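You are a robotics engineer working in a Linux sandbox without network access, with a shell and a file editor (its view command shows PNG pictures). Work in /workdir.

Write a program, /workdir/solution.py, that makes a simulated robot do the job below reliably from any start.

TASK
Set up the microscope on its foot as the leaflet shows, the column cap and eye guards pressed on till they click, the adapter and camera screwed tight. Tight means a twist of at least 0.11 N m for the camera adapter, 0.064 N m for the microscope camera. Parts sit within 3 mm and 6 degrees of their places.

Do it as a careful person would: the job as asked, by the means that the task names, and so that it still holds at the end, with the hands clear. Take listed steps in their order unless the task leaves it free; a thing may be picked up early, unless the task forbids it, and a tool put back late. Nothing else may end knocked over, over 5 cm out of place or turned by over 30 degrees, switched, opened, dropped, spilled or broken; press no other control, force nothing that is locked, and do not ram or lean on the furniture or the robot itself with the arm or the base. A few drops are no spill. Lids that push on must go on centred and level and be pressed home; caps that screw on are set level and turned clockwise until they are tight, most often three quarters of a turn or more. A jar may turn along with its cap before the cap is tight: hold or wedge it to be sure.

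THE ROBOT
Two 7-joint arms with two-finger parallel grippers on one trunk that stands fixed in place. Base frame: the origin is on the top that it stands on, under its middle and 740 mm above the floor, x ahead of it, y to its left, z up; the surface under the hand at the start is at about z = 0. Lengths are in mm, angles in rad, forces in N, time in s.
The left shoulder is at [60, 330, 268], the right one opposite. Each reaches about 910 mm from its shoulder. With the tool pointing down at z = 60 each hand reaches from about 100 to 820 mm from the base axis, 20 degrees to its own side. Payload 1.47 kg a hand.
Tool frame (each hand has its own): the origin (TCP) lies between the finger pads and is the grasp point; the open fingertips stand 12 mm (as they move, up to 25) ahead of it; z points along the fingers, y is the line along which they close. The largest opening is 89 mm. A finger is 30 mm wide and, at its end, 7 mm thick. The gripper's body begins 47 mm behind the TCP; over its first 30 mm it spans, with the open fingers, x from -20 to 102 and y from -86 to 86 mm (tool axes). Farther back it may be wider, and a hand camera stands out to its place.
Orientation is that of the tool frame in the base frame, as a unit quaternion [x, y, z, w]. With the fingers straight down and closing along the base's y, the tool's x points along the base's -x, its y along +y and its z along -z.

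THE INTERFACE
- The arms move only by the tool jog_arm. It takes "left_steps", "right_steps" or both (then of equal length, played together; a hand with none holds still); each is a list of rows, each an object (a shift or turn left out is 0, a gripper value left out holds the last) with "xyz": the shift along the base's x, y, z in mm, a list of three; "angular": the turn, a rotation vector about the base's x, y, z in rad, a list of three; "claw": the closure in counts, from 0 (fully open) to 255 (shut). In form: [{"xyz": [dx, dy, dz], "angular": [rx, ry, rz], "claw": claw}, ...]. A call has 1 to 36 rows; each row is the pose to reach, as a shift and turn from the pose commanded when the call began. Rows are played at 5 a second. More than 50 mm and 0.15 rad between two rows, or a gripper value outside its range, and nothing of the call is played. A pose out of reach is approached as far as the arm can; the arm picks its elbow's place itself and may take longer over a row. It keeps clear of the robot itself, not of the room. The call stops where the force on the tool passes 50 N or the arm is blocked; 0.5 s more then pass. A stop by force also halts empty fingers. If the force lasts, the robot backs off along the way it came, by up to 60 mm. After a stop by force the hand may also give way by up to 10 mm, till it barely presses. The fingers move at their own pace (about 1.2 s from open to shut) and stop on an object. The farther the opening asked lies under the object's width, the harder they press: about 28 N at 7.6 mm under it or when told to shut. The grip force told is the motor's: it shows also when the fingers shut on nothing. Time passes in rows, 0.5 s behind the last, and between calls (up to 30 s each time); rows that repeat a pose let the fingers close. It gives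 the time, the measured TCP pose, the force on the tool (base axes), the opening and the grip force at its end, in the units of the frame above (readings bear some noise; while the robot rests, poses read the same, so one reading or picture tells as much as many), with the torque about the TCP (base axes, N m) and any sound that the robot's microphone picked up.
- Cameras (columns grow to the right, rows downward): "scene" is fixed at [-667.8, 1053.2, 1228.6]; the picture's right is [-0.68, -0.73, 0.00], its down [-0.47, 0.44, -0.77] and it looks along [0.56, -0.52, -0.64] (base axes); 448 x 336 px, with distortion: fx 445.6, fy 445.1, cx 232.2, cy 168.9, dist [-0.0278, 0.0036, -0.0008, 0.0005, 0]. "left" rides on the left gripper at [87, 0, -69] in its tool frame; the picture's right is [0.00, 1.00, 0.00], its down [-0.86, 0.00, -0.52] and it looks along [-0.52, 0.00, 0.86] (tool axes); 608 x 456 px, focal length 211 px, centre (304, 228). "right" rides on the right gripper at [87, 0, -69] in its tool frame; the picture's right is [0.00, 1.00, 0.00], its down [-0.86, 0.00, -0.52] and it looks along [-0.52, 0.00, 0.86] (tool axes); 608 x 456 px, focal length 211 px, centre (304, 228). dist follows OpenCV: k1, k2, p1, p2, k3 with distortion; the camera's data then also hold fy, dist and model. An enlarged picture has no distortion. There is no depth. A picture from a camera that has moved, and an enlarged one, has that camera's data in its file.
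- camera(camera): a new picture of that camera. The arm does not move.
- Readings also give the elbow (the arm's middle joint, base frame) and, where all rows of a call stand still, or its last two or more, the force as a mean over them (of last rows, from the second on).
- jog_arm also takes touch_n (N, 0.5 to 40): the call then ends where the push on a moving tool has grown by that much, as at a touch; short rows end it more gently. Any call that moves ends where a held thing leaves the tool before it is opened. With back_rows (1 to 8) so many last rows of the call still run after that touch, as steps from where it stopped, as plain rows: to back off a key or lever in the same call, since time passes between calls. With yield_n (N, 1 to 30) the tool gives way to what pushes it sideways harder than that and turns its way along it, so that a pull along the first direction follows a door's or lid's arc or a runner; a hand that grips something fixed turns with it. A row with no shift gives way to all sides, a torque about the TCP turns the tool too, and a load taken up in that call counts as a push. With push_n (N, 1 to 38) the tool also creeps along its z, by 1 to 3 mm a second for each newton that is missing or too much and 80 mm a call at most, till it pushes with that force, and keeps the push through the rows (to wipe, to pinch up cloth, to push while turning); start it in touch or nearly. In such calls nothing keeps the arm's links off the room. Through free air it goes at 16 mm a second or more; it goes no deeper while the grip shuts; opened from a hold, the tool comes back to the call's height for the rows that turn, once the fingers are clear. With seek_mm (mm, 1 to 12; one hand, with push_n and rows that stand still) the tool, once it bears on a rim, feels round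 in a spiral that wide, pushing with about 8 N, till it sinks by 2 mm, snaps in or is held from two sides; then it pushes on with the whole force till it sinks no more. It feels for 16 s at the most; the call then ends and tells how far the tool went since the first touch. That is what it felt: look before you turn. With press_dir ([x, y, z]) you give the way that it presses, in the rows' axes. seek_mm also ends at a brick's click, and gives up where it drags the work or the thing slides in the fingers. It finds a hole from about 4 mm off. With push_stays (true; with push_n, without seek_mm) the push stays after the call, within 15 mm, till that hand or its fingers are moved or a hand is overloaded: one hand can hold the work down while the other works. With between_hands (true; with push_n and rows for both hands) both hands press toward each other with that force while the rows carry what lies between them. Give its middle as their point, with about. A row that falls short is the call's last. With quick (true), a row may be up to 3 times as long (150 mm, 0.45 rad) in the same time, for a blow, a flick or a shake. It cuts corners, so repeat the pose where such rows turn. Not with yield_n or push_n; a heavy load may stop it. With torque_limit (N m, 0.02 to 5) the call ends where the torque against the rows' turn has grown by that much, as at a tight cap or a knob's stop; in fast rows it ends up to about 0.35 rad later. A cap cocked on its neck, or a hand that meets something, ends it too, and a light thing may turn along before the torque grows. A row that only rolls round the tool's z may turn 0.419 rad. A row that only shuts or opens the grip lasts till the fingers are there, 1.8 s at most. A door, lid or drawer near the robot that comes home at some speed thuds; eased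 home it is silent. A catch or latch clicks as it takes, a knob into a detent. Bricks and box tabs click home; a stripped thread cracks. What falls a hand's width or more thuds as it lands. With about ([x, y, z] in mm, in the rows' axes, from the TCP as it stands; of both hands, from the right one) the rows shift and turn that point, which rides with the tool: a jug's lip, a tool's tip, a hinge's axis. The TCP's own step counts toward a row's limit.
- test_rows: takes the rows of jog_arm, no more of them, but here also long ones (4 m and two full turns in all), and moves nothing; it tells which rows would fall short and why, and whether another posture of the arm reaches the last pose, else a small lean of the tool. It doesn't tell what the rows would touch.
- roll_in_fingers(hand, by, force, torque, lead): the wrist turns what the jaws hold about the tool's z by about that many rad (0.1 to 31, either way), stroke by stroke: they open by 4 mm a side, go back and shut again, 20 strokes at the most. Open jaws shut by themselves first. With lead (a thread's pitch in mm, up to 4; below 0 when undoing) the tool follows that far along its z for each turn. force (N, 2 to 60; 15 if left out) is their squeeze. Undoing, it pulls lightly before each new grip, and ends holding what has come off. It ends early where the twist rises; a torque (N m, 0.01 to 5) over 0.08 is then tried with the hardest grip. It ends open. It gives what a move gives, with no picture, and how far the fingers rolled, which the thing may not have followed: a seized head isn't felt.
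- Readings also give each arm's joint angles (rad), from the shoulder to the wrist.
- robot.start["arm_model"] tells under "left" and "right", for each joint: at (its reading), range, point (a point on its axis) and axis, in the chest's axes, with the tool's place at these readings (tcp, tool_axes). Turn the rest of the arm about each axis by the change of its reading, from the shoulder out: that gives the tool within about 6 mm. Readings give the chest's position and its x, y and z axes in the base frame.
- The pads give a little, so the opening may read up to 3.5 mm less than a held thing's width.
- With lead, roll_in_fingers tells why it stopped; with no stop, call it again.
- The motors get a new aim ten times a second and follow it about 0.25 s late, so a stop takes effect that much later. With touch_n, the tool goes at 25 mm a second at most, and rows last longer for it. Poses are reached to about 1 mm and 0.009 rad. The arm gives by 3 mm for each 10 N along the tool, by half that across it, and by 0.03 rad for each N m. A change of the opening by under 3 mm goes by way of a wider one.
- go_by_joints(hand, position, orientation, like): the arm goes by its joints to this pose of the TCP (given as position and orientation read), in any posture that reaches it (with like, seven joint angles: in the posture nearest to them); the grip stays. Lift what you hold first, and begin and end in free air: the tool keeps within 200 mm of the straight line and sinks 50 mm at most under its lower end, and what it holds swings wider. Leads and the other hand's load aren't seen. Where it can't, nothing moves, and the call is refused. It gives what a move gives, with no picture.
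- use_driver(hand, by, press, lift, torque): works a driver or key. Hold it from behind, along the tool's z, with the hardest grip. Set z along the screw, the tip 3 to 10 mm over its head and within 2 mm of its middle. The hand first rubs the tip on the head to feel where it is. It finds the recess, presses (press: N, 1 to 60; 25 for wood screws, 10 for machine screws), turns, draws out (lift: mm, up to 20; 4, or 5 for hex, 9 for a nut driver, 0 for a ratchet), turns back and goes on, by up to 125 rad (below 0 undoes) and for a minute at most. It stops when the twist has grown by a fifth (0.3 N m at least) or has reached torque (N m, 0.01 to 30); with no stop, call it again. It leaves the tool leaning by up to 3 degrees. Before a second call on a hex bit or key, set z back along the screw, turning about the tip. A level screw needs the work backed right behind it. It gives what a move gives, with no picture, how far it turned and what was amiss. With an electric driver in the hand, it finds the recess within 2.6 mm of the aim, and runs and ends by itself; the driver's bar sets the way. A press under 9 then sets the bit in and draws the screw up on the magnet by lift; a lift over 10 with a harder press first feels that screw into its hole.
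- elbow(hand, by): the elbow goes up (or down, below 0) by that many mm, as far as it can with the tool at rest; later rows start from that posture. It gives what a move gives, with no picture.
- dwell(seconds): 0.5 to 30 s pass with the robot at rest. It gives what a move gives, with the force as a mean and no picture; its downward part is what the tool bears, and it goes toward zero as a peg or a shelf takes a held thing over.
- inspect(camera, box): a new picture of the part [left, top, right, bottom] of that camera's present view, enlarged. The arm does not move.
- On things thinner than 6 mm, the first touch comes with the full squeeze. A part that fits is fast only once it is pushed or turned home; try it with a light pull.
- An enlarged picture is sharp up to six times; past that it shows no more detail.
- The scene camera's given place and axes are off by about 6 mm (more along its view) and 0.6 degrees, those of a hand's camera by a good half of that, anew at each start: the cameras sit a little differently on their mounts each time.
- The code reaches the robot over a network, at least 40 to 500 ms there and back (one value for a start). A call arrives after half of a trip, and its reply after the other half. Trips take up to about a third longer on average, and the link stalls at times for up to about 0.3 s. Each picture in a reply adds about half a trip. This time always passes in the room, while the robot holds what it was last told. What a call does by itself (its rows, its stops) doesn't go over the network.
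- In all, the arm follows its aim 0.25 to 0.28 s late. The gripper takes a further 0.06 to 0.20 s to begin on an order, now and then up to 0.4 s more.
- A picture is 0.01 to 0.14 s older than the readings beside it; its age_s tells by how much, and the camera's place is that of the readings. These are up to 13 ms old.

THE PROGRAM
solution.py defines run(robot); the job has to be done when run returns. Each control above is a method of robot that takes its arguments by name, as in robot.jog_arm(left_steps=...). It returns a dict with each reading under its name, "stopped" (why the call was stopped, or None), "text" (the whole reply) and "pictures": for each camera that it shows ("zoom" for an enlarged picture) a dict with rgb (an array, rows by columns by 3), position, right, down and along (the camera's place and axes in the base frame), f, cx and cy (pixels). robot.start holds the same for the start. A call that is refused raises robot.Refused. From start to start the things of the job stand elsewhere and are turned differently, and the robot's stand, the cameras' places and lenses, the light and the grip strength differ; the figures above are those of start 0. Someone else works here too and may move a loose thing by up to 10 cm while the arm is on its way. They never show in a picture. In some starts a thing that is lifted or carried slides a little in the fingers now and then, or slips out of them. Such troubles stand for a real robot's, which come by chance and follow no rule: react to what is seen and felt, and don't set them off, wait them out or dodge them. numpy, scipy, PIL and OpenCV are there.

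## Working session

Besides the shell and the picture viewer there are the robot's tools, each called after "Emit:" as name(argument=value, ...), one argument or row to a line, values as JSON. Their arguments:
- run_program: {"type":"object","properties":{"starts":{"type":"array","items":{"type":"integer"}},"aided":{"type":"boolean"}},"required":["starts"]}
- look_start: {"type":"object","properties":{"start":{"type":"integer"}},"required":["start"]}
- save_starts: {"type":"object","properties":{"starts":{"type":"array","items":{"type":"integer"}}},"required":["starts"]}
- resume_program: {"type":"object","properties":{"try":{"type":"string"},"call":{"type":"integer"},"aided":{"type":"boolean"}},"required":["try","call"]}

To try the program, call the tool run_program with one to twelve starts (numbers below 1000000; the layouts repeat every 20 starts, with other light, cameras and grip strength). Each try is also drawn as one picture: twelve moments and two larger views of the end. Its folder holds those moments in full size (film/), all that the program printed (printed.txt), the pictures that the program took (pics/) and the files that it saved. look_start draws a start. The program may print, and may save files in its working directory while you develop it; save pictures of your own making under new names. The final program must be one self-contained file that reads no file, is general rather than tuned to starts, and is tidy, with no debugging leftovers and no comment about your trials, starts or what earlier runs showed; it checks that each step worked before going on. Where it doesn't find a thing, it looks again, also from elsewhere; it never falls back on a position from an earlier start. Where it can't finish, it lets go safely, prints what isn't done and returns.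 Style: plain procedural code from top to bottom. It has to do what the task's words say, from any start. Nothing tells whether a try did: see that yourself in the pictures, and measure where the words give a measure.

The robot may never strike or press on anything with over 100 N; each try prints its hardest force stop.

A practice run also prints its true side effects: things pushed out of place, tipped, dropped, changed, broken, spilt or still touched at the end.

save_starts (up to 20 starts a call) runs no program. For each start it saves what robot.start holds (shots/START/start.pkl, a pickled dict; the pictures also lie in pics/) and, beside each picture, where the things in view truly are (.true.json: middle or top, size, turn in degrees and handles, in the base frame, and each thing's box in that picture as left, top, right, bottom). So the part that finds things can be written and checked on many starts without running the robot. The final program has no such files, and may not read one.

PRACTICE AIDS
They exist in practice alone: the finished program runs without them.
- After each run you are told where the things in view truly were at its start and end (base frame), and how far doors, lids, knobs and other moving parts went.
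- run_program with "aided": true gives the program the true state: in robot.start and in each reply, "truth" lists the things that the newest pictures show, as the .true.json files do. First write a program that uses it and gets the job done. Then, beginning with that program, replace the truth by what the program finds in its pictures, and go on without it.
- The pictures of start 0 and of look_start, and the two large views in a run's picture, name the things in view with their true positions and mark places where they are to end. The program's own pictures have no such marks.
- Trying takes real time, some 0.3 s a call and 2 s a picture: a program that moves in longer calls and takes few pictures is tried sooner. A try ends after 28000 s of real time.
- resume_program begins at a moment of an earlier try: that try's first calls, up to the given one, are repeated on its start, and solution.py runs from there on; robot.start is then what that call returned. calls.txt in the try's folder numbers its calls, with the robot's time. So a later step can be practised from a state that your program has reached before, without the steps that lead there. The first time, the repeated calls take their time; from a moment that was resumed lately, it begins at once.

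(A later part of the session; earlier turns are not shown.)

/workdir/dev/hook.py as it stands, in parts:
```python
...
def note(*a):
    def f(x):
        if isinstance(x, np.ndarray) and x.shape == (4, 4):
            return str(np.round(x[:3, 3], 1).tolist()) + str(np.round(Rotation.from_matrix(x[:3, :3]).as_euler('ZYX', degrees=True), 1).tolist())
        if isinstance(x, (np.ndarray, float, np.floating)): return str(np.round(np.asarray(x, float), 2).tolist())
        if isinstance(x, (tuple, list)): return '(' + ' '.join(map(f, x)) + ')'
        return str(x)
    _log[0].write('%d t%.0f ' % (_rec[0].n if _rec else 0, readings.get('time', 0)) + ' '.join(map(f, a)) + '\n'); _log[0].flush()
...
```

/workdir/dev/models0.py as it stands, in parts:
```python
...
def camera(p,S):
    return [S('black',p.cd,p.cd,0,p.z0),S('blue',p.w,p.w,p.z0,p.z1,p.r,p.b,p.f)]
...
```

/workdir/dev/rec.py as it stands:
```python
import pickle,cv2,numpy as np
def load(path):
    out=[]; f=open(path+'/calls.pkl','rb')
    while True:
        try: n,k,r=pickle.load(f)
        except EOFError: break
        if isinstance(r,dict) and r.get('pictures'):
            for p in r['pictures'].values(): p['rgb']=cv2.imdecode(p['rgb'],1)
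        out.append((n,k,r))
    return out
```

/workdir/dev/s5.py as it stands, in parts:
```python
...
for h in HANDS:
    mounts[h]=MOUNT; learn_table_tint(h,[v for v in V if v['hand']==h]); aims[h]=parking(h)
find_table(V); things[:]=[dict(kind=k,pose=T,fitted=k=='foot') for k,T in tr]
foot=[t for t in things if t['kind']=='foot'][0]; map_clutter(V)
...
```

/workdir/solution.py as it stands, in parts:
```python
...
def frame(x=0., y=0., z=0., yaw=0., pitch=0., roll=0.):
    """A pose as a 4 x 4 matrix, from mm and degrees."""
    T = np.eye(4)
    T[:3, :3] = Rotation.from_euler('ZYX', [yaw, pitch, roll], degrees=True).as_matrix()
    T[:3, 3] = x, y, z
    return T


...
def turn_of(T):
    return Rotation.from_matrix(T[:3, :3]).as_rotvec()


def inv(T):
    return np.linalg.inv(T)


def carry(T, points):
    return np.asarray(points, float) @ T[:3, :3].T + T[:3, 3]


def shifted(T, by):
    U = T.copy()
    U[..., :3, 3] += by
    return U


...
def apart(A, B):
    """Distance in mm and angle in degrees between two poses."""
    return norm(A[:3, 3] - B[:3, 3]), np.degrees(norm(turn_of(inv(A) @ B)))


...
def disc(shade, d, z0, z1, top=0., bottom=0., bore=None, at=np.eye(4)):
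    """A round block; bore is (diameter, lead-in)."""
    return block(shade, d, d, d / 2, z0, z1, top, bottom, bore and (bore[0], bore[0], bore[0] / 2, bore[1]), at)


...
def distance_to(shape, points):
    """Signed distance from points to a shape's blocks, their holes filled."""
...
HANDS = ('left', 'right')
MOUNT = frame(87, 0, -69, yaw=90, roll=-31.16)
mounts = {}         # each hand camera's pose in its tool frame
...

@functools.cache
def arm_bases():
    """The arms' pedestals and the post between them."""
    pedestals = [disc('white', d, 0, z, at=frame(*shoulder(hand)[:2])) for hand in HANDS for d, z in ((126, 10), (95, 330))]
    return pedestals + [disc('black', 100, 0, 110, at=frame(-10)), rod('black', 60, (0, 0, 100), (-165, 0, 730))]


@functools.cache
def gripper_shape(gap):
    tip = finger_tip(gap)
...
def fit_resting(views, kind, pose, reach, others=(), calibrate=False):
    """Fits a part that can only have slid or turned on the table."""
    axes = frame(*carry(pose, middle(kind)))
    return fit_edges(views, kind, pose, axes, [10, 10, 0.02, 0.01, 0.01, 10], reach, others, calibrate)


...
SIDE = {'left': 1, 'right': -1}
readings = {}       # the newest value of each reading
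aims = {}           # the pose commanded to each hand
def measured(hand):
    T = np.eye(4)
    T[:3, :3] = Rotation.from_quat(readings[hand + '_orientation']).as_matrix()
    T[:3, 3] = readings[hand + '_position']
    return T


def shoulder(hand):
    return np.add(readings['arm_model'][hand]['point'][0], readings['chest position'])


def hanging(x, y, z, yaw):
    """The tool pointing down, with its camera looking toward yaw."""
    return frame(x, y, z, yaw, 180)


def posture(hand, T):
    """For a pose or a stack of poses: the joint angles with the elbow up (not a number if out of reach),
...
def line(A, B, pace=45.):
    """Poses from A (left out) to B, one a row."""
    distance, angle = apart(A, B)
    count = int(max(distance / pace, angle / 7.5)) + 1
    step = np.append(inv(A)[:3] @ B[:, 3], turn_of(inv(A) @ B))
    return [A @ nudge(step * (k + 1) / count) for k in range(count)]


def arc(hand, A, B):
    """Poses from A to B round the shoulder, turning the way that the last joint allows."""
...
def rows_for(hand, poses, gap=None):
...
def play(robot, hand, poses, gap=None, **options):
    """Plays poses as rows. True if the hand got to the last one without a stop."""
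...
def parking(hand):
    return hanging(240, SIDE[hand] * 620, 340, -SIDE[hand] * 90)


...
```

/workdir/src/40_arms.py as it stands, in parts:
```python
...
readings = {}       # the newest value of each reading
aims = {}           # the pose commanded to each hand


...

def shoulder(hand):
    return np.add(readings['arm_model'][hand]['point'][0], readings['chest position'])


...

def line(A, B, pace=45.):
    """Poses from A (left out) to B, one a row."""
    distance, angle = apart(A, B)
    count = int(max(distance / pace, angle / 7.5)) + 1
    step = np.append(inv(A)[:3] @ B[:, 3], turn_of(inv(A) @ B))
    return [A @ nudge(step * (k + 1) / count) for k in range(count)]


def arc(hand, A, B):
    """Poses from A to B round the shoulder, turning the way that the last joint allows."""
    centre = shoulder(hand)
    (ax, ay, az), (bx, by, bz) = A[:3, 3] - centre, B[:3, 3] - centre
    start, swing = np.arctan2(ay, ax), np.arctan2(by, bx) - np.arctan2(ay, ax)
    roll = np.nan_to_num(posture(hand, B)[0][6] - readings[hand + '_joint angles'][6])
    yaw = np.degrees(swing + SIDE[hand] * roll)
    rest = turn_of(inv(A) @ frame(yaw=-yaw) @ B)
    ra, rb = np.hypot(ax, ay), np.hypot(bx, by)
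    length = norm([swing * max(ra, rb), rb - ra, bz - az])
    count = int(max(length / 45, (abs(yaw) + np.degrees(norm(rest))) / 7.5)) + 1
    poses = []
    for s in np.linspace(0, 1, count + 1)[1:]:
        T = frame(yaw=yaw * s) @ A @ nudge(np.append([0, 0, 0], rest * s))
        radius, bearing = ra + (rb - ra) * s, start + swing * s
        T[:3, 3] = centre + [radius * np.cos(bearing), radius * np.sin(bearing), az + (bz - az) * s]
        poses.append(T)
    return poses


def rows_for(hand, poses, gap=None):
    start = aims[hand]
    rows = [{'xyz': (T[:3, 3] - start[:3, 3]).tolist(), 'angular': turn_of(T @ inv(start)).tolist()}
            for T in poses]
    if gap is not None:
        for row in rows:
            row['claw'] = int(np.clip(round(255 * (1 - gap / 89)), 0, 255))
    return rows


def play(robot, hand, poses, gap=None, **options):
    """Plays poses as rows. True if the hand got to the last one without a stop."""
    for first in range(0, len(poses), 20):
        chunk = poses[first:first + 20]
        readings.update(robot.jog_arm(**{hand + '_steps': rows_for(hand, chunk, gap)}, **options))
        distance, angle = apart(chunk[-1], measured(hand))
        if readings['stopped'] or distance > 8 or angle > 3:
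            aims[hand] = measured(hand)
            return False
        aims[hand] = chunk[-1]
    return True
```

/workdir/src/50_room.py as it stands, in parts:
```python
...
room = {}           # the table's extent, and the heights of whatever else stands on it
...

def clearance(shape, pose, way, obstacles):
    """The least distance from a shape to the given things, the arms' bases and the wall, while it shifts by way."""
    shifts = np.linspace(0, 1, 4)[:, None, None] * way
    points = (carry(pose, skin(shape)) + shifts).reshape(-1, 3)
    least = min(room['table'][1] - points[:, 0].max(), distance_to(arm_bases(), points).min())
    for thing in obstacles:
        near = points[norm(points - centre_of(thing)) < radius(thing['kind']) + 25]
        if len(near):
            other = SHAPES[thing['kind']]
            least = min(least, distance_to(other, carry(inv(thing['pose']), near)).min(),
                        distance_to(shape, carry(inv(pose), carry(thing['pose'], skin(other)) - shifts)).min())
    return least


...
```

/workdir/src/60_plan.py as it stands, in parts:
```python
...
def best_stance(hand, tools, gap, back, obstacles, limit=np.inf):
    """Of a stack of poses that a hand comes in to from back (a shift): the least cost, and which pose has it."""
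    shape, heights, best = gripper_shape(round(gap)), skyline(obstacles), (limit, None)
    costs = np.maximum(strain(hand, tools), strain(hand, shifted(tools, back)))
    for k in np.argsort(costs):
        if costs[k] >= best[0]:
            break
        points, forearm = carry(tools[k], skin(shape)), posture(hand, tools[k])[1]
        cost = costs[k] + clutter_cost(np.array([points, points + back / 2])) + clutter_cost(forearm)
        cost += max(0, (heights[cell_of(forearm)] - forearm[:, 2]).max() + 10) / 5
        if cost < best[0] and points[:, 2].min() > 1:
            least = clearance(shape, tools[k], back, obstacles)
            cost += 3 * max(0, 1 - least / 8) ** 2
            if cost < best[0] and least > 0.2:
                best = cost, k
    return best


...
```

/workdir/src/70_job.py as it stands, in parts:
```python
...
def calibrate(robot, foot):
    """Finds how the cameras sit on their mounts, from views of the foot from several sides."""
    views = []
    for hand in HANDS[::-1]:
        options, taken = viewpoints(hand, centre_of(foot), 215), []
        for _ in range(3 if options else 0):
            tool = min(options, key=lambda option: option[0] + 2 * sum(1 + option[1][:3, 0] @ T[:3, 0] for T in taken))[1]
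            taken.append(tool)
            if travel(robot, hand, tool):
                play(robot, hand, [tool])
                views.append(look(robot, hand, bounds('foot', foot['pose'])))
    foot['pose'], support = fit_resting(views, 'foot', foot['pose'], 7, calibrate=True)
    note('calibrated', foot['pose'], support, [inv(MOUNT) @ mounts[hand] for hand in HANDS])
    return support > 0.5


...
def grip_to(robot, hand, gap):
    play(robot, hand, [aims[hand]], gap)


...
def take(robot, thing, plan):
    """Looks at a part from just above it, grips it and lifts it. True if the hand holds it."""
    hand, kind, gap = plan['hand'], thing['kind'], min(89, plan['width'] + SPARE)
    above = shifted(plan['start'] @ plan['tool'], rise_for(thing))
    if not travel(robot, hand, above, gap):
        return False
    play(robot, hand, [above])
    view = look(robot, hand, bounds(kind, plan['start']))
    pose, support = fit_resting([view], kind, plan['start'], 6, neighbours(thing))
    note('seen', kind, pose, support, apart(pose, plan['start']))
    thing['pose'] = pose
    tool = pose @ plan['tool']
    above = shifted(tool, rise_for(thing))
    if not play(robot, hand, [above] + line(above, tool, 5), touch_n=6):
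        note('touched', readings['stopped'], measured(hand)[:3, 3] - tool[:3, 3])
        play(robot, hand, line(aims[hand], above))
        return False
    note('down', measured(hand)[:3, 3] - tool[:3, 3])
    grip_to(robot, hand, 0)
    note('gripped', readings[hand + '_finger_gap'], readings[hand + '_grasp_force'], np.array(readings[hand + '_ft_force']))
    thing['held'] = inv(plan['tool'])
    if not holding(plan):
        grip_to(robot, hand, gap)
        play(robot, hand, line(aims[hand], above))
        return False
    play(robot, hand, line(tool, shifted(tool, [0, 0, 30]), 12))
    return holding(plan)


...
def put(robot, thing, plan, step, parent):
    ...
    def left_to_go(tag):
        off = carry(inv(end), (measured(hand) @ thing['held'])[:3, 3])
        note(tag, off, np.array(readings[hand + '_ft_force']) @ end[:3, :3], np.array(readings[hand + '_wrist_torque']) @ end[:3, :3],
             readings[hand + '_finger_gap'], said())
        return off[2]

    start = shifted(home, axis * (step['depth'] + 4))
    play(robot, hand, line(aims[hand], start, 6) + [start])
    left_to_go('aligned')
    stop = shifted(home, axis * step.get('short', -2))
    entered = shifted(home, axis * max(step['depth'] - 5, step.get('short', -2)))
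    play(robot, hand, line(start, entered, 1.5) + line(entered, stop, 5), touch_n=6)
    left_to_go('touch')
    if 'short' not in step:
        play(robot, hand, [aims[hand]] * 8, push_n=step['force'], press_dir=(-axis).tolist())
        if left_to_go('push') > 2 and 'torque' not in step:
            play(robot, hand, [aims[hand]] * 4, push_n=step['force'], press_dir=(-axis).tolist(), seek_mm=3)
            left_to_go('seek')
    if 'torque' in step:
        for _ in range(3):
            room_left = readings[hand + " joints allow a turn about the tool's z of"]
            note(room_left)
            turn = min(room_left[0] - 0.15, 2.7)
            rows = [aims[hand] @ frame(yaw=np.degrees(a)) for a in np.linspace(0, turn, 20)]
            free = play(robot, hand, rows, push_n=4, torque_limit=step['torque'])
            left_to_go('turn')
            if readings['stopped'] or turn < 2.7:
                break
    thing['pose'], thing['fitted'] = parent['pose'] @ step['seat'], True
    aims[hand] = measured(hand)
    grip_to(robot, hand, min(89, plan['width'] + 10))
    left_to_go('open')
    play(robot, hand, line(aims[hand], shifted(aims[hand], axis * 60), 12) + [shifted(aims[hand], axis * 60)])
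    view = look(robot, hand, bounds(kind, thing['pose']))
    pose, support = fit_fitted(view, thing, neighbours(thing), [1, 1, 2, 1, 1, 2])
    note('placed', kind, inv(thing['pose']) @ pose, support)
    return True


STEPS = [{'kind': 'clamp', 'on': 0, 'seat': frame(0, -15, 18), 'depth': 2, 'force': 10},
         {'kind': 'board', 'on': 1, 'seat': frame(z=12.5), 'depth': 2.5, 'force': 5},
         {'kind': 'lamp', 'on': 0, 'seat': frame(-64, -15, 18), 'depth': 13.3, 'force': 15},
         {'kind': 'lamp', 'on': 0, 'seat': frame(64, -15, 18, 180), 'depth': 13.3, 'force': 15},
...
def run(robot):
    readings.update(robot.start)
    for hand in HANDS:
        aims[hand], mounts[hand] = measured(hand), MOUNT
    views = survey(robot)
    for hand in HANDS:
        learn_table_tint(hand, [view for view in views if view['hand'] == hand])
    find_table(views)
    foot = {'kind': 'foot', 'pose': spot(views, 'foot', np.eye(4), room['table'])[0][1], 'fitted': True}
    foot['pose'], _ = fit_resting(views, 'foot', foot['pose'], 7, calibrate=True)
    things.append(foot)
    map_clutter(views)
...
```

View /workdir/runs/013_start17/film.png

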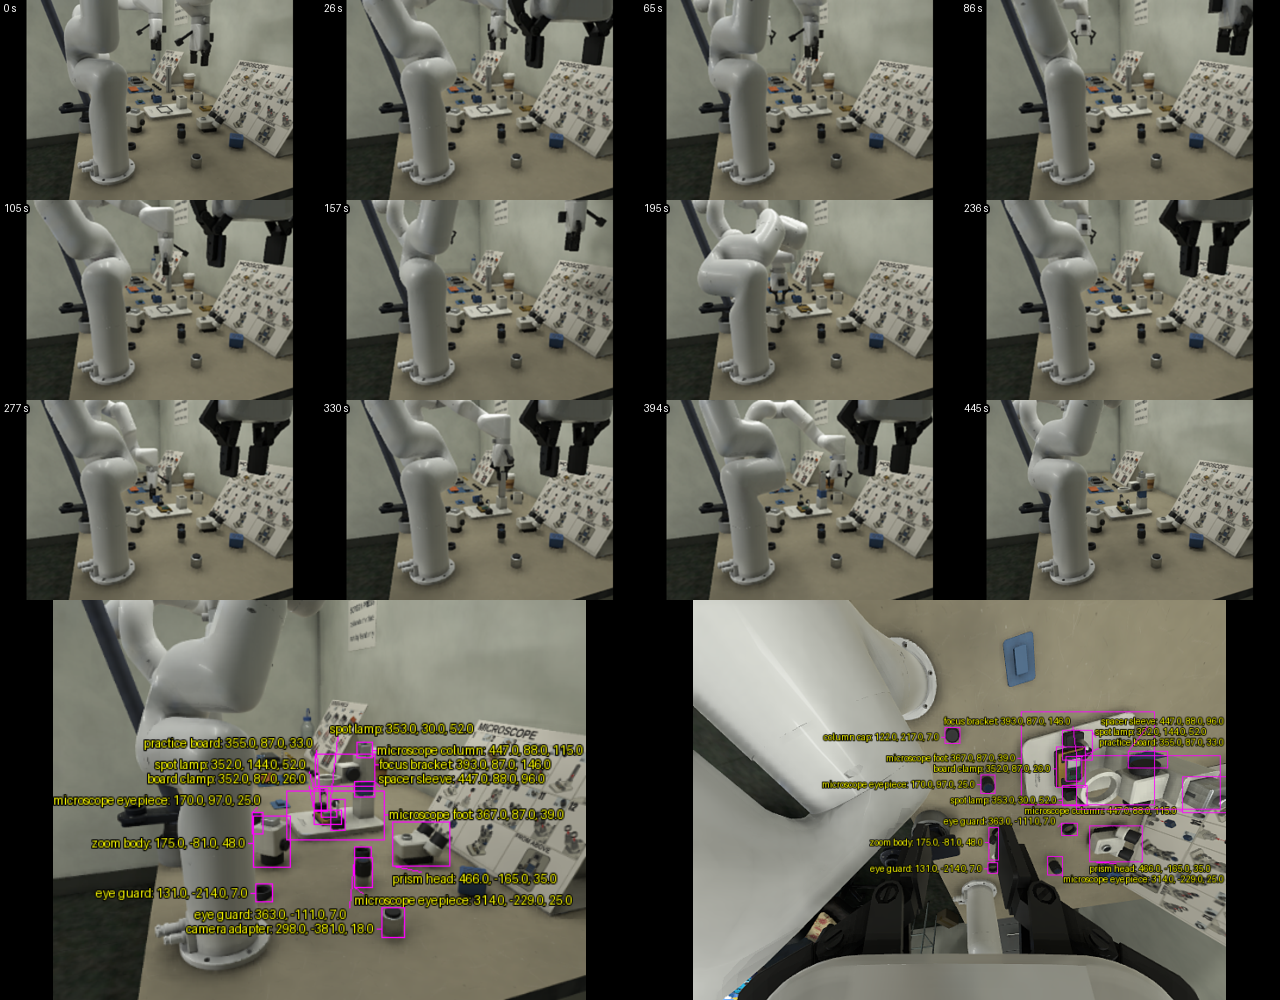

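```bash
cd /workdir && for s in 0 7 18; do echo == $s; grep -E "calibrated|END|Error|False|touched|LOST|seek" runs/013_start$s/log.txt | cut -c1-260; grep -E "^[0-9]+ t[0-9]+ \[" runs/013_start$s/log.txt | sed 's/, -\?0.0\]/]/g; s/, -\?0.0\]/]/g'| cut -c1-1100; done
```

```text
== 0
46 t109 calibrated [370.0, 150.0, -0.0][89.9, 0.0, 0.0] 0.45 ([1.3, 2.1, -1.6][0.1, -0.0, -0.2] [0.7, -2.0, -4.7][0.0, 0.2, -0.9])
59 t164 seek [-1.19, -8.61, 3.78] [-0.8, -2.4, 2.0] [0.25, -0.04, -0.02] 54.0 the left tool went since the first touch: [-8.6, 2.5, -5.7] | stopped in row 4 (left hand): it sank and bears again, or is held from two sides; the commanded pose is now the measured
77 t214 seek [-2.49, 0.34, 6.6] [0.2, -2.7, 5.0] [-0.1, -0.14, -0.08] 30.0 the left tool went since the first touch: [-1.3, -2.5, -0.2]
163 t414 seek [1.51, 0.92, -9.82] [-0.5, -1.0, 2.1] [0.1, 0.06, 0.11] 76.1 the left tool went since the first touch: [-1.3, -0.3, 0.1]
185 t464 travel right [152.8, 190.5, 154.8][83.7, 0.0, -180.0] False None [14.77, -8.09, 188.28] [0.68, 0.22, 0.79, 1.51, -0.15, 1.48, 0.04]
186 t466 travel right [152.8, 190.5, 154.8][83.7, 0.0, -180.0] False None [15.17, -8.39, 188.58] [0.68, 0.22, 0.79, 1.51, -0.15, 1.48, 0.04]
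187 t467 travel right [152.8, 190.5, 154.8][83.7, 0.0, -180.0] False None [15.17, -8.39, 188.58] [0.68, 0.22, 0.79, 1.51, -0.15, 1.48, 0.04]
187 t467 END real 862 cpu 119
46 t109 [-45.0, 735.0, -445.0, 995.0] ((foot [370.0, 150.0][89.9] None) (cap [509.5, 363.2][-0.2] (1.19 0.66)) (adapter [341.7, -52.4][3.7] (1.14 0.59)) (lamp [478.8, 431.1][157.4] (1.14 0.63)) (guard [133.5, -256.1][-3.3] (1.13 0.57)) (camera [111.7, -25.4][40.4] (1.13 0.64)) (zoom [152.8, 190.5][-6.3] (1.12 0.62)) (eyepiece [225.5, 5.6][2.3] (1.12 0.53)) (lamp [229.8, 309.1][7.8] (1.12 0.63)) (column [629.3, 375.3][-176.9] (1.12 0.81)) (bracket [522.6, 241.8][99.5] (1.11 0.61)) (clamp [391.6, 311.0][132.2] (1.11 0.67)) (eyepiece [452.2, -213.0][-5.9] (1.09 0.55)) (guard [174.6, 75.0][-1.8] (1.07 0.5)) (sleeve [378.6, 538.1][51.7] (1.06 0.48)) (board [272.1, 405.1, 12.0][-90.9] (1.03 0.57)) (head [439.2, -66.4, 0.1][62.9] (1.03 0.5)))
== 7
48 t113 calibrated [373.2, -38.2, 0.0][-90.0, -0.0, -0.0] 0.93 ([-1.3, 1.9, 3.0][0.3, -0.2, -0.1] [-0.2, -1.1, 4.9][0.2, -0.1, 0.2])
79 t219 seek [-1.33, 7.29, 4.28] [0.3, -0.1, 1.1] [-0.04, 0.05, 0.05] 30.2 the right tool went since the first touch: [7.4, 0.9, 0.1]
98 t259 seek [0.68, -0.38, -0.5] [-1.1, 0.6, 1.9] [-0.02, 0.03, -0.04] 31.6 the left tool went since the first touch: [-1.2, 1.3, -11.9] | stopped in row 4 (left hand): it sank and bears again, or is held from two sides; the commanded pose is now the measured 
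161 t382 seek [-0.51, -1.33, 1.36] [-1.5, -1.0, -2.4] [-0.04, -0.02, 0.03] 76.0 the left tool went since the first touch: [-1.3, 1.3, -58.9] | stopped in row 4 (left hand): it sank and bears again, or is held from two sides; the commanded pose is now the measu
170 t407 travel right [135.6, 130.1, 102.4][150.9, 0.0, 180.0] False None [-0.82, -0.61, 191.39] [0.86, -0.06, 0.54, 1.91, 0.03, 1.28, -1.26]
171 t409 travel right [135.6, 130.1, 102.4][150.9, 0.0, 180.0] False None [-0.82, -0.61, 191.09] [0.86, -0.05, 0.54, 1.91, 0.03, 1.28, -1.26]
172 t411 travel right [135.6, 130.1, 102.4][150.9, 0.0, 180.0] False None [-0.82, -0.61, 191.09] [0.86, -0.05, 0.54, 1.91, 0.03, 1.28, -1.26]
172 t411 END real 761 cpu 121
48 t113 [-50.0, 740.0, -650.0, 995.0] ((foot [373.2, -38.2][-90.0] None) (camera [378.7, -392.0][48.3] (1.19 0.66)) (column [638.0, 247.9][132.4] (1.18 0.79)) (guard [167.8, -393.1][-3.1] (1.13 0.52)) (guard [428.7, -464.3][1.8] (1.12 0.56)) (bracket [611.1, 107.0][27.2] (1.11 0.56)) (sleeve [503.3, 118.3][144.7] (1.11 0.48)) (zoom [177.4, -3.5][79.1] (1.11 0.53)) (lamp [327.3, 354.4][54.6] (1.1 0.53)) (cap [135.6, 130.1][0.9] (1.08 0.53)) (clamp [229.9, 112.4][60.4] (1.06 0.55)) (eyepiece [202.9, -137.4][-6.0] (1.06 0.42)) (lamp [582.9, 188.8][-171.3] (1.04 0.48)) (head [448.0, -219.2][-116.1] (1.04 0.55)) (adapter [283.6, -158.4][1.7] (1.04 0.54)) (eyepiece [65.9, -208.8][3.5] (0.98 0.41)) (board [272.1, 204.7, 12.0][-82.3] (0.85 0.39)))
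== 18
49 t121 calibrated [375.0, 8.5, 0.0][-91.2, -0.0, -0.0] 0.94 ([-1.5, -1.1, -0.0][0.2, -0.4, -0.2] [2.5, -3.8, -0.6][-0.0, -0.2, -0.1])
80 t230 seek [-2.6, 4.73, 3.91] [-0.86, -1.92, 3.6] [-0.0, 0.11, 0.03] 29.7 the right tool went since the first touch: [4.6, 1.9, -0.1]
136 t353 travel right [201.7, 288.8, 124.0][-16.8, 0.0, -180.0] False None [-1.88, -7.22, 84.74] [0.84, 0.7, 0.77, 1.29, -0.47, 1.34, 1.9]
137 t356 travel right [201.7, 288.8, 124.0][-16.8, 0.0, -180.0] False None [-0.58, -1.52, 79.54] [0.86, 0.72, 0.76, 1.27, -0.49, 1.33, 1.89]
138 t359 travel right [201.7, 288.8, 124.0][-16.8, 0.0, -180.0] False None [0.42, -0.62, 78.34] [0.86, 0.72, 0.76, 1.27, -0.49, 1.33, 1.89]
138 t359 END real 685 cpu 120
49 t121 [-50.0, 740.0, -645.0, 995.0] ((foot [375.0, 8.5][-91.2] None) (cap [469.8, 329.7][4.1] (1.23 0.69)) (clamp [529.6, 145.3][11.9] (1.18 0.6)) (sleeve [201.7, 288.8][163.2] (1.16 0.59)) (camera [304.1, -392.0][51.3] (1.14 0.54)) (bracket [609.4, 51.8][-17.9] (1.13 0.62)) (guard [214.3, -478.2][1.0] (1.11 0.55)) (eyepiece [446.6, -500.1][-9.9] (1.11 0.52)) (guard [385.6, -360.7][-3.5] (1.1 0.55)) (column [370.0, 302.3][174.1] (1.1 0.55)) (zoom [154.0, -151.4][162.6] (1.09 0.53)) (head [425.8, -162.1][-73.6] (1.06 0.52)) (adapter [172.8, -271.1][-8.0] (1.05 0.54)) (lamp [459.5, 386.3][118.9] (1.04 0.51)) (lamp [457.5, 243.4][33.4] (1.04 0.58)) (eyepiece [351.3, -276.8][-5.3] (1.02 0.46)) (board [271.7, 205.1, 12.0][-85.2] (0.86 0.4)))
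```

```bash
cd /workdir && cat > dev/t_reach.py <<'E'

def run(robot):
    import re
    readings.update(robot.start)
    for hand in HANDS:
        aims[hand] = measured(hand)
    def P(hand,bearing,r,z,yaw=None):
        x,y,_=carry(frame(*shoulder(hand),yaw=bearing),[r,0,0]); return hanging(x,y,z,bearing+180 if yaw is None else yaw)
    for hand in HANDS:
        play(robot,hand,line(aims[hand],shifted(aims[hand],[0,0,380-aims[hand][2,3]])))
    for hand in HANDS[::-1]:
      other=HANDS[1-HANDS.index(hand)]; s=SIDE[other]
      for pb in (58,100,135):
        play(robot,other,arc(other,aims[other],P(other,s*pb,310,470)))
        play(robot,hand,arc(hand,aims[hand],hanging(400,0,380,-s*150)),50)
        out=[]
        for b in (-85,-65,-45,-25,0,20):
            goal=P(other,s*b,260,150,s*b+180)
            if abs(posture(hand,goal)[0][6])>2.7: goal=goal@frame(yaw=180); out.append('f')
            path=arc(hand,aims[hand],goal); path=path[len(path)//3::len(path)//3][:2]+[goal]
            rs=list(range(250,60,-10)); poses=path+[shifted(goal,P(other,s*b,r,150)[:3,3]-goal[:3,3]) for r in rs]
            t=robot.test_rows(**{hand+'_steps':rows_for(hand,poses)})['text']
            m=re.search(r'row (\d+): ([^;]*)',t); k=int(m.group(1))-1-len(path) if m else None
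            out.append('%d:%s %s'%(b,(rs[k] if k>=0 else 'path') if m else 'ok',m.group(2)[-22:] if m else ''))
        note(hand,pb,np.array(readings[other+'_elbow']),out)
      play(robot,hand,arc(hand,aims[hand],parking(hand)))
    for h in HANDS: robot.camera(camera=h)
    robot.camera(camera='scene')
E
cat src/*.py dev/t_reach.py dev/hook.py > solution.py
```

```text
(no output)
```

Emit:
run_program(
  starts=[7],
)

```text
start 7: the program ran to its end; ended at 50 s after 58 calls; force stops 0; side effects: none; picture: runs/014_start7/film.png
truly, at the start (base frame, mm): microscope foot middle [373.0, -38.0, 39.0], turned -90.0 degrees; board clamp middle [229.0, 111.0, 8.0], turned 61.0 degrees; practice board middle [272.0, 205.0, 14.0], turned -90.0 degrees; spot lamp middle [575.0, 189.0, 34.0], turned -172.0 degrees; spot lamp middle [331.0, 360.0, 34.0], turned 54.0 degrees; microscope column middle [638.0, 250.0, 97.0], turned -51.0 degrees; spacer sleeve middle [503.0, 120.0, 18.0], turned -36.0 degrees; focus bracket middle [635.0, 60.0, 32.0], turned 26.0 degrees; zoom body middle [177.0, -5.0, 48.0], turned 77.0 degrees; prism head middle [444.0, -216.0, 35.0], turned -116.0 degrees; microscope eyepiece middle [203.0, -139.0, 25.0], turned -116.0 degrees; column cap middle [136.0, 129.0, 7.0], turned -174.0 degrees; eye guard middle [169.0, -394.0, 7.0], turned 83.0 degrees; eye guard middle [429.0, -464.0, 7.0], turned 119.0 degrees; camera adapter middle [284.0, -159.0, 18.0], turned 160.0 degrees; microscope camera middle [379.0, -392.0, 20.0], turned -131.0 degrees
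truly, at the end (base frame, mm): microscope foot middle [373.0, -38.0, 39.0], turned -90.0 degrees; board clamp middle [229.0, 111.0, 8.0], turned 61.0 degrees; practice board middle [272.0, 205.0, 14.0], turned -90.0 degrees; spot lamp middle [575.0, 189.0, 34.0], turned -172.0 degrees; spot lamp middle [331.0, 360.0, 34.0], turned 54.0 degrees; microscope column middle [638.0, 250.0, 97.0], turned -51.0 degrees; spacer sleeve middle [503.0, 120.0, 18.0], turned -36.0 degrees; focus bracket middle [635.0, 60.0, 32.0], turned 26.0 degrees; zoom body middle [177.0, -5.0, 48.0], turned 77.0 degrees; prism head middle [444.0, -216.0, 35.0], turned -116.0 degrees; microscope eyepiece middle [68.0, -211.0, 25.0], turned -93.0 degrees; microscope eyepiece middle [203.0, -139.0, 25.0], turned -116.0 degrees; column cap middle [136.0, 129.0, 7.0], turned -174.0 degrees; eye guard middle [169.0, -394.0, 7.0], turned 83.0 degrees; eye guard middle [429.0, -464.0, 7.0], turned 119.0 degrees; camera adapter middle [284.0, -159.0, 18.0], turned 160.0 degrees
```

```bash
cd /workdir && cut -c1-420 runs/014_start7/log.txt; ls runs/014_start7/film; python - <<'E'
import cv2,glob,numpy as np
f=sorted(glob.glob('runs/014_start7/film/*'))
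ims=[cv2.imread(x) for x in f[:12]]; print([i.shape for i in ims][:2])
cv2.imwrite('v/a.png',np.vstack([np.hstack([ims[k] for k in (2,3,5)]),np.hstack([ims[k] for k in (7,9,10)])]))
E
```

```text
12 t15 right 58 [-37.9, 313.0, 549.6] (f -85:230 uld meet the other arm -65:190 uld meet the other arm -45:180 uld meet the other arm -25:140 uld meet the other arm 0:120 uld meet the other arm 20:path the arm is stretched)
20 t18 right 100 [-62.5, 264.2, 533.2] (f -85:200 uld meet the other arm -65:190 uld meet the other arm -45:190 uld meet the other arm -25:170 uld meet the other arm 0:140 uld meet the other arm 20:path the arm is stretched)
28 t21 right 135 [-60.7, 202.4, 508.6] (f -85:200 uld meet the other arm -65:180 uld meet the other arm -45:190 uld meet the other arm -25:190 uld meet the other arm 0:160 uld meet the other arm 20:path the arm is stretched)
38 t38 left 58 [-91.8, -418.5, 510.5] (f -85:220 uld meet the other arm -65:140 uld meet the other arm -45:130 uld meet the other arm -25:120 uld meet the other arm 0:120 uld meet the other arm 20:path the arm is stretched)
46 t41 left 100 [-154.7, -347.9, 471.2] (f -85:230 uld meet the other arm -65:180 uld meet the other arm -45:150 uld meet the other arm -25:130 uld meet the other arm 0:120 uld meet the other arm 20:path the arm is stretched)
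54 t44 left 135 [-169.1, -252.9, 446.2] (f -85:220 uld meet the other arm -65:190 uld meet the other arm -45:180 uld meet the other arm -25:150 uld meet the other arm 0:130 uld meet the other arm 20:path the arm is stretched)
58 t50 END real 88 cpu 1
00_0s.png
01_7s.png
02_15s.png
03_15s.png
04_21s.png
05_26s.png
06_34s.png
07_40s.png
08_50s.png
09_50s.png
10_50s.png
11_50s.png
[(400, 640, 3), (400, 640, 3)]
```

View /workdir/v/a.png

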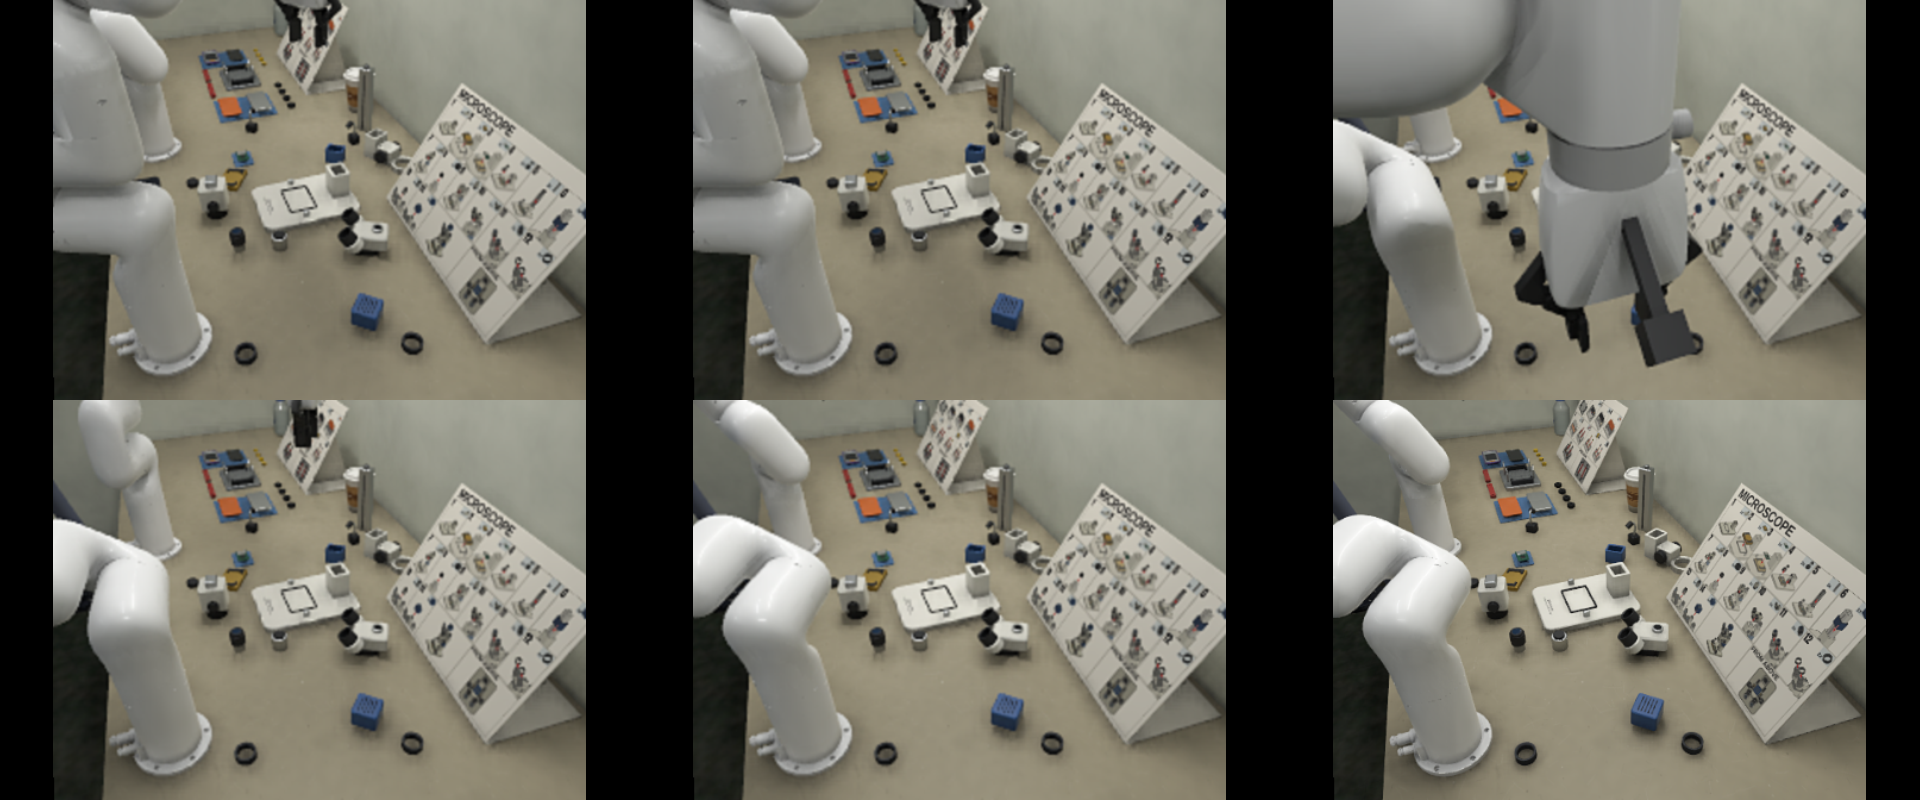

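```bash
cd /workdir && cat > /tmp/p.py <<'E'
import sys; sys.path.insert(0,'dev')
from rec import load
import numpy as np
C=load('runs/013_start17'); pos={h:np.array(C[0][2][h+'_position']) for h in('left','right')}
for i,(n,k,r) in enumerate(C):
    if n=='jog_arm':
        h='left' if 'left_steps' in k else 'right'; p=np.array(r[h+'_position']); d=np.array(k[h+'_steps'][-1]['xyz'])
        if 57<=i<=70 or 93<=i<=104: print(i,h,len(k[h+'_steps']),[x for x in k if 'steps' not in x],'cmd',d.round(1),'moved-cmd',(p-pos[h]-d).round(1),'z',p[2],'F',r[h+'_ft_force'],r.get(h+'_mean force'),'t',r['time'])
        pos[h]=p
E
python /tmp/p.py
```

```text
57 right 3 [] cmd [ 0. -0. 30.] moved-cmd [ 0.7 -0.7 -1.8] z 54.9 F [0.2, -0.1, -1.8] None t 169.3
58 right 20 [] cmd [-238.3   23.9    2. ] moved-cmd [3.1 2.6 2.3] z 59.2 F [0.5, 0.3, -1.5] None t 174.1
59 right 1 [] cmd [0. 0. 0.] moved-cmd [-0.3 -0.5 -1.1] z 58.1 F [0.4, -0.4, -1.7] [0.02, -0.17, -1.57] t 174.9
61 right 3 [] cmd [ 0.1 -0.8 -7.6] moved-cmd [-1.4 -0.   0.6] z 51.1 F [0.4, -0.4, -1.4] None t 176.8
62 right 7 ['touch_n'] cmd [-0. -0. -8.] moved-cmd [-1.  -0.2  1.5] z 44.6 F [-0.5, 1.3, -1.4] None t 179.3
63 right 8 ['push_n', 'press_dir'] cmd [0. 0. 0.] moved-cmd [ 0.2  0.3 -0.1] z 44.5 F [-3.8, -6.0, 11.5] [-2.88, -3.62, 8.04] t 181.5
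64 right 1 [] cmd [0. 0. 0.] moved-cmd [-0.1 -0.1  0.1] z 44.6 F [-0.5, 0.4, 0.8] [-0.47, 0.03, -0.07] t 183.4
65 right 6 [] cmd [ 0.  0. 60.] moved-cmd [-0.3 -0.9 -4.5] z 100.1 F [-0.4, 0.5, 0.4] None t 185.2
67 right 10 [] cmd [-81.  218.    6.2] moved-cmd [-2.1 -0.9 -0.7] z 105.6 F [0.2, 0.8, 0.4] [-0.21, 0.34, -0.11] t 188.6
68 right 1 [] cmd [-0.  0.  0.] moved-cmd [ 0.  -0.1 -0.2] z 105.4 F [-0.2, 0.2, 0.0] [-0.39, 0.12, -0.02] t 189.5
70 right 17 ['touch_n'] cmd [ -0.2   0.4 -75. ] moved-cmd [3.1 1.1 0.6] z 31.0 F [-0.8, -1.1, 0.0] None t 193.8
93 left 1 [] cmd [0. 0. 0.] moved-cmd [-0.1 -0.1 -0.3] z 77.9 F [-0.2, 0.3, -0.3] [0.34, 0.12, -0.38] t 256.3
95 left 3 [] cmd [-0.3  1.  -8.3] moved-cmd [-0.3 -1.7 -0.1] z 69.5 F [-0.8, -0.1, 0.6] None t 258.2
96 left 10 ['touch_n'] cmd [ -0.   -0.  -19.3] moved-cmd [ 0.4 -0.4 12.9] z 63.1 F [-0.2, -0.1, 0.2] None t 260.3
97 left 8 ['push_n', 'press_dir'] cmd [0. 0. 0.] moved-cmd [ -0.4  -0.3 -11.7] z 51.4 F [-5.5, -0.4, 13.6] [-4.49, -0.38, 10.7] t 262.5
98 left 1 [] cmd [0. 0. 0.] moved-cmd [-0.1  0.  -0.1] z 51.3 F [0.6, -0.3, 0.7] [-0.58, 0.05, -0.02] t 264.2
99 left 7 [] cmd [ 0.  0. 60.] moved-cmd [ 0.6  0.2 -3.5] z 107.8 F [-0.7, 0.8, 0.2] None t 266.2
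101 left 20 [] cmd [ 16.1 211.7  -3.1] moved-cmd [-0.4 -0.8  0.5] z 105.2 F [-0.1, -0.3, 0.0] None t 271.5
102 left 1 [] cmd [ 0. -0.  0.] moved-cmd [-0.2 -0.1 -0.1] z 105.1 F [-0.5, -0.5, -1.1] [0.21, -0.26, 0.05] t 272.3
104 left 17 ['touch_n'] cmd [ -0.3   0.4 -75. ] moved-cmd [-0.2  3.  -2.5] z 27.6 F [-0.6, 0.1, -0.4] None t 276.7
```

```bash
cd /workdir && python - <<'E'
s=open('src/40_arms.py').read()
s=s.replace("aims = {}           # the pose commanded to each hand\n","")
a=s.index('def rows_for(')
s=s[:a]+'''def play(robot, hand, poses, gap=None, **options):
    """Plays poses as rows, with the fingers gap apart. True if the hand got to the last one without a stop."""
    for first in range(0, len(poses), 20):
        start, chunk = measured(hand), poses[first:first + 20]
        claw = {} if gap is None else {'claw': int(np.clip(round(255 * (1 - gap / 89)), 0, 255))}
        rows = [{'xyz': (T - start)[:3, 3].tolist(), 'angular': turn_of(T @ inv(start)).tolist(), **claw} for T in chunk]
        readings.update(robot.jog_arm(**{hand + '_steps': rows}, **options))
        distance, angle = apart(chunk[-1], measured(hand))
        if readings['stopped'] or distance > 8 or angle > 3:
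            return False
    return True


def settle(robot, hand, goal, within=0.8):
    """Corrects a hand's pose till it reads within so many mm of a nearby goal."""
    for _ in range(3):
        distance, angle = apart(measured(hand), goal)
        if distance < within and angle < within:
            break
        play(robot, hand, line(measured(hand), goal))
'''
s=s.replace("def line(A, B, pace=45.):","def line(A, B, pace=40.):").replace("angle / 7.5","angle / 7").replace("length / 45","length / 40").replace("/ 7.5)) + 1","/ 7)) + 1")
open('src/40_arms.py','w').write(s)

s=open('src/50_room.py').read()
s=s.replace('''def clearance(shape, pose, way, obstacles):
    """The least distance from a shape to the given things, the arms' bases and the wall, while it shifts by way."""
''','''@functools.cache
def robot_beside(hand):
    """What a hand has to keep clear of on the robot; the parked left arm's shoulder juts out toward the work."""
    return arm_bases() + [disc('white', 200 if hand == 'left' else 310, 190, 560, at=frame(*shoulder(other_hand(hand))[:2]))]


def clearance(shape, pose, way, obstacles):
    """The least distance from a shape to the given things and the wall, while it shifts by way."""
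''').replace("least = min(room['table'][1] - points[:, 0].max(), distance_to(arm_bases(), points).min())","least = room['table'][1] - points[:, 0].max()")
open('src/50_room.py','w').write(s)
s=open('src/40_arms.py').read()
s=s.replace("def shoulder(hand):","def other_hand(hand):\n    return HANDS[1 - HANDS.index(hand)]\n\n\ndef shoulder(hand):")
open('src/40_arms.py','w').write(s)
s=open('src/60_plan.py').read()
s=s.replace("""            least = clearance(shape, tools[k], back, obstacles)
            cost += 3 * max(0, 1 - least / 8) ** 2
""","""            least = clearance(shape, tools[k], back, obstacles)
            from_robot = distance_to(robot_beside(hand), np.vstack([points, points + back, points + 2 * back, forearm])).min()
            cost += 3 * max(0, 1 - least / 8) ** 2 + max(0, 1 - from_robot / 25) ** 2 * 4
""").replace("aims[hand]","measured(hand)")
open('src/60_plan.py','w').write(s)
s=open('src/70_job.py').read()
s=s.replace("    aims[hand] = measured(hand)\n    grip_to","    grip_to").replace("aims[hand], mounts[hand] = measured(hand), MOUNT","mounts[hand] = MOUNT").replace("aims[hand]","measured(hand)").replace("aims[other]","measured(other)")
s=s.replace("""    foot['pose'], support = fit_resting(views, 'foot', foot['pose'], 7, calibrate=True)
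    note(""","""    foot['pose'] = max((foot['pose'] @ frame(yaw=yaw) for yaw in (0, 180)), key=lambda pose: fit_resting(views, 'foot', pose, 7)[1])
    foot['pose'], support = fit_resting(views, 'foot', foot['pose'], 7, calibrate=True)
    note(""")
s=s.replace("    play(robot, hand, [above])\n    view","    settle(robot, hand, above, 3)\n    view")
s=s.replace("    note('down', measured","    settle(robot, hand, tool, 1.2)\n    note('down', measured")
s=s.replace("    play(robot, hand, line(measured(hand), start, 6) + [start])\n","    play(robot, hand, line(measured(hand), start, 6))\n    settle(robot, hand, start)\n")
a=s.index("    if 'short' not in step:"); b=s.index("    thing['pose'], thing['fitted'] = parent")
s=s[:a]+'''    if 'short' not in step:
        left = 99
        for _ in range(5):
            play(robot, hand, [measured(hand)] * 8, push_n=step['force'], press_dir=(-axis).tolist())
            before, left = left, left_to_go('push')
            if left < 1 or before - left < 1:
                break
        if left > 2 and 'torque' not in step and kind != 'board':
            play(robot, hand, [measured(hand)] * 4, push_n=step['force'] + 8, press_dir=(-axis).tolist(), seek_mm=2)
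            left_to_go('seek')
    if 'torque' in step:
        total = 0
        for _ in range(40):
            room_left = readings[hand + " joints allow a turn about the tool's z of"]
            if room_left[0] < 0.6:
                grip_to(robot, hand, plan['width'] + 22)
                play(robot, hand, line(measured(hand), measured(hand) @ frame(yaw=-90)))
                play(robot, hand, line(measured(hand), measured(hand) @ frame(yaw=-90)))
                grip_to(robot, hand, 0)
            before = measured(hand)
            rows = [before @ frame(yaw=np.degrees(a)) for a in np.linspace(0.05, 0.4, 8)]
            play(robot, hand, rows, push_n=4, torque_limit=step['torque'])
            total += turn_of(inv(before) @ measured(hand))[2]
            left_to_go('turn %.2f' % total)
            if readings['stopped']:
                play(robot, hand, [measured(hand)] * 3)
                left_to_go('rest')
                break
'''+s[b:]
s=s.replace("    note('placed', kind,","    seen.append(view)\n    note('placed', kind,").replace("STEPS = [","seen = []\nSTEPS = [")
s=s.replace("    seen.append(view)\n","").replace("seen = []\n","")
open('src/70_job.py','w').write(s)
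E
sed -i 's/; aims\[h\]=parking(h)//' dev/s4.py dev/s5.py
(python dev/s6.py 0 10 > /tmp/a.txt 2>&1 & python dev/s6.py 10 20 > /tmp/b.txt 2>&1; wait; cat /tmp/a.txt /tmp/b.txt | python -c "
import sys,re
for l in sys.stdin:
    w=l.split(); print(w[0],[x for x in w[3:] if 'XXX' in x or (re.match(r'[a-z]{3}[0-9.]+[lr]',x) and float(re.findall(r'[0-9.]+',x)[0])>3)],end='; ')"); cat src/*.py dev/hook.py > solution.py
```

```text
0 ['boa3.5l0', 'guaXXX']; 1 ['boa3.6l0', 'lam4.7l30']; 2 ['eye3.3r30']; 3 ['claXXX', 'boa3.8l0']; 4 ['ada3.1r15']; 5 ['boa3.1r0', 'gua3.6r15']; 6 ['boa3.4l0', 'cap3.1l15']; 7 ['gua4.2r15']; 8 ['heaXXX', 'ada3.4r30']; 9 ['claXXX', 'boa3.5l0', 'gua3.1r15']; 10 ['boa3.6l0']; 11 ['boa3.6r0']; 12 ['boaXXX']; 13 []; 14 []; 15 ['zoo3.5r30']; 16 ['boa3.5r0']; 17 ['boa3.6l0']; 18 ['ada3.3r30']; 19 ['boa3.5l0', 'bra5.4l0']; 
```

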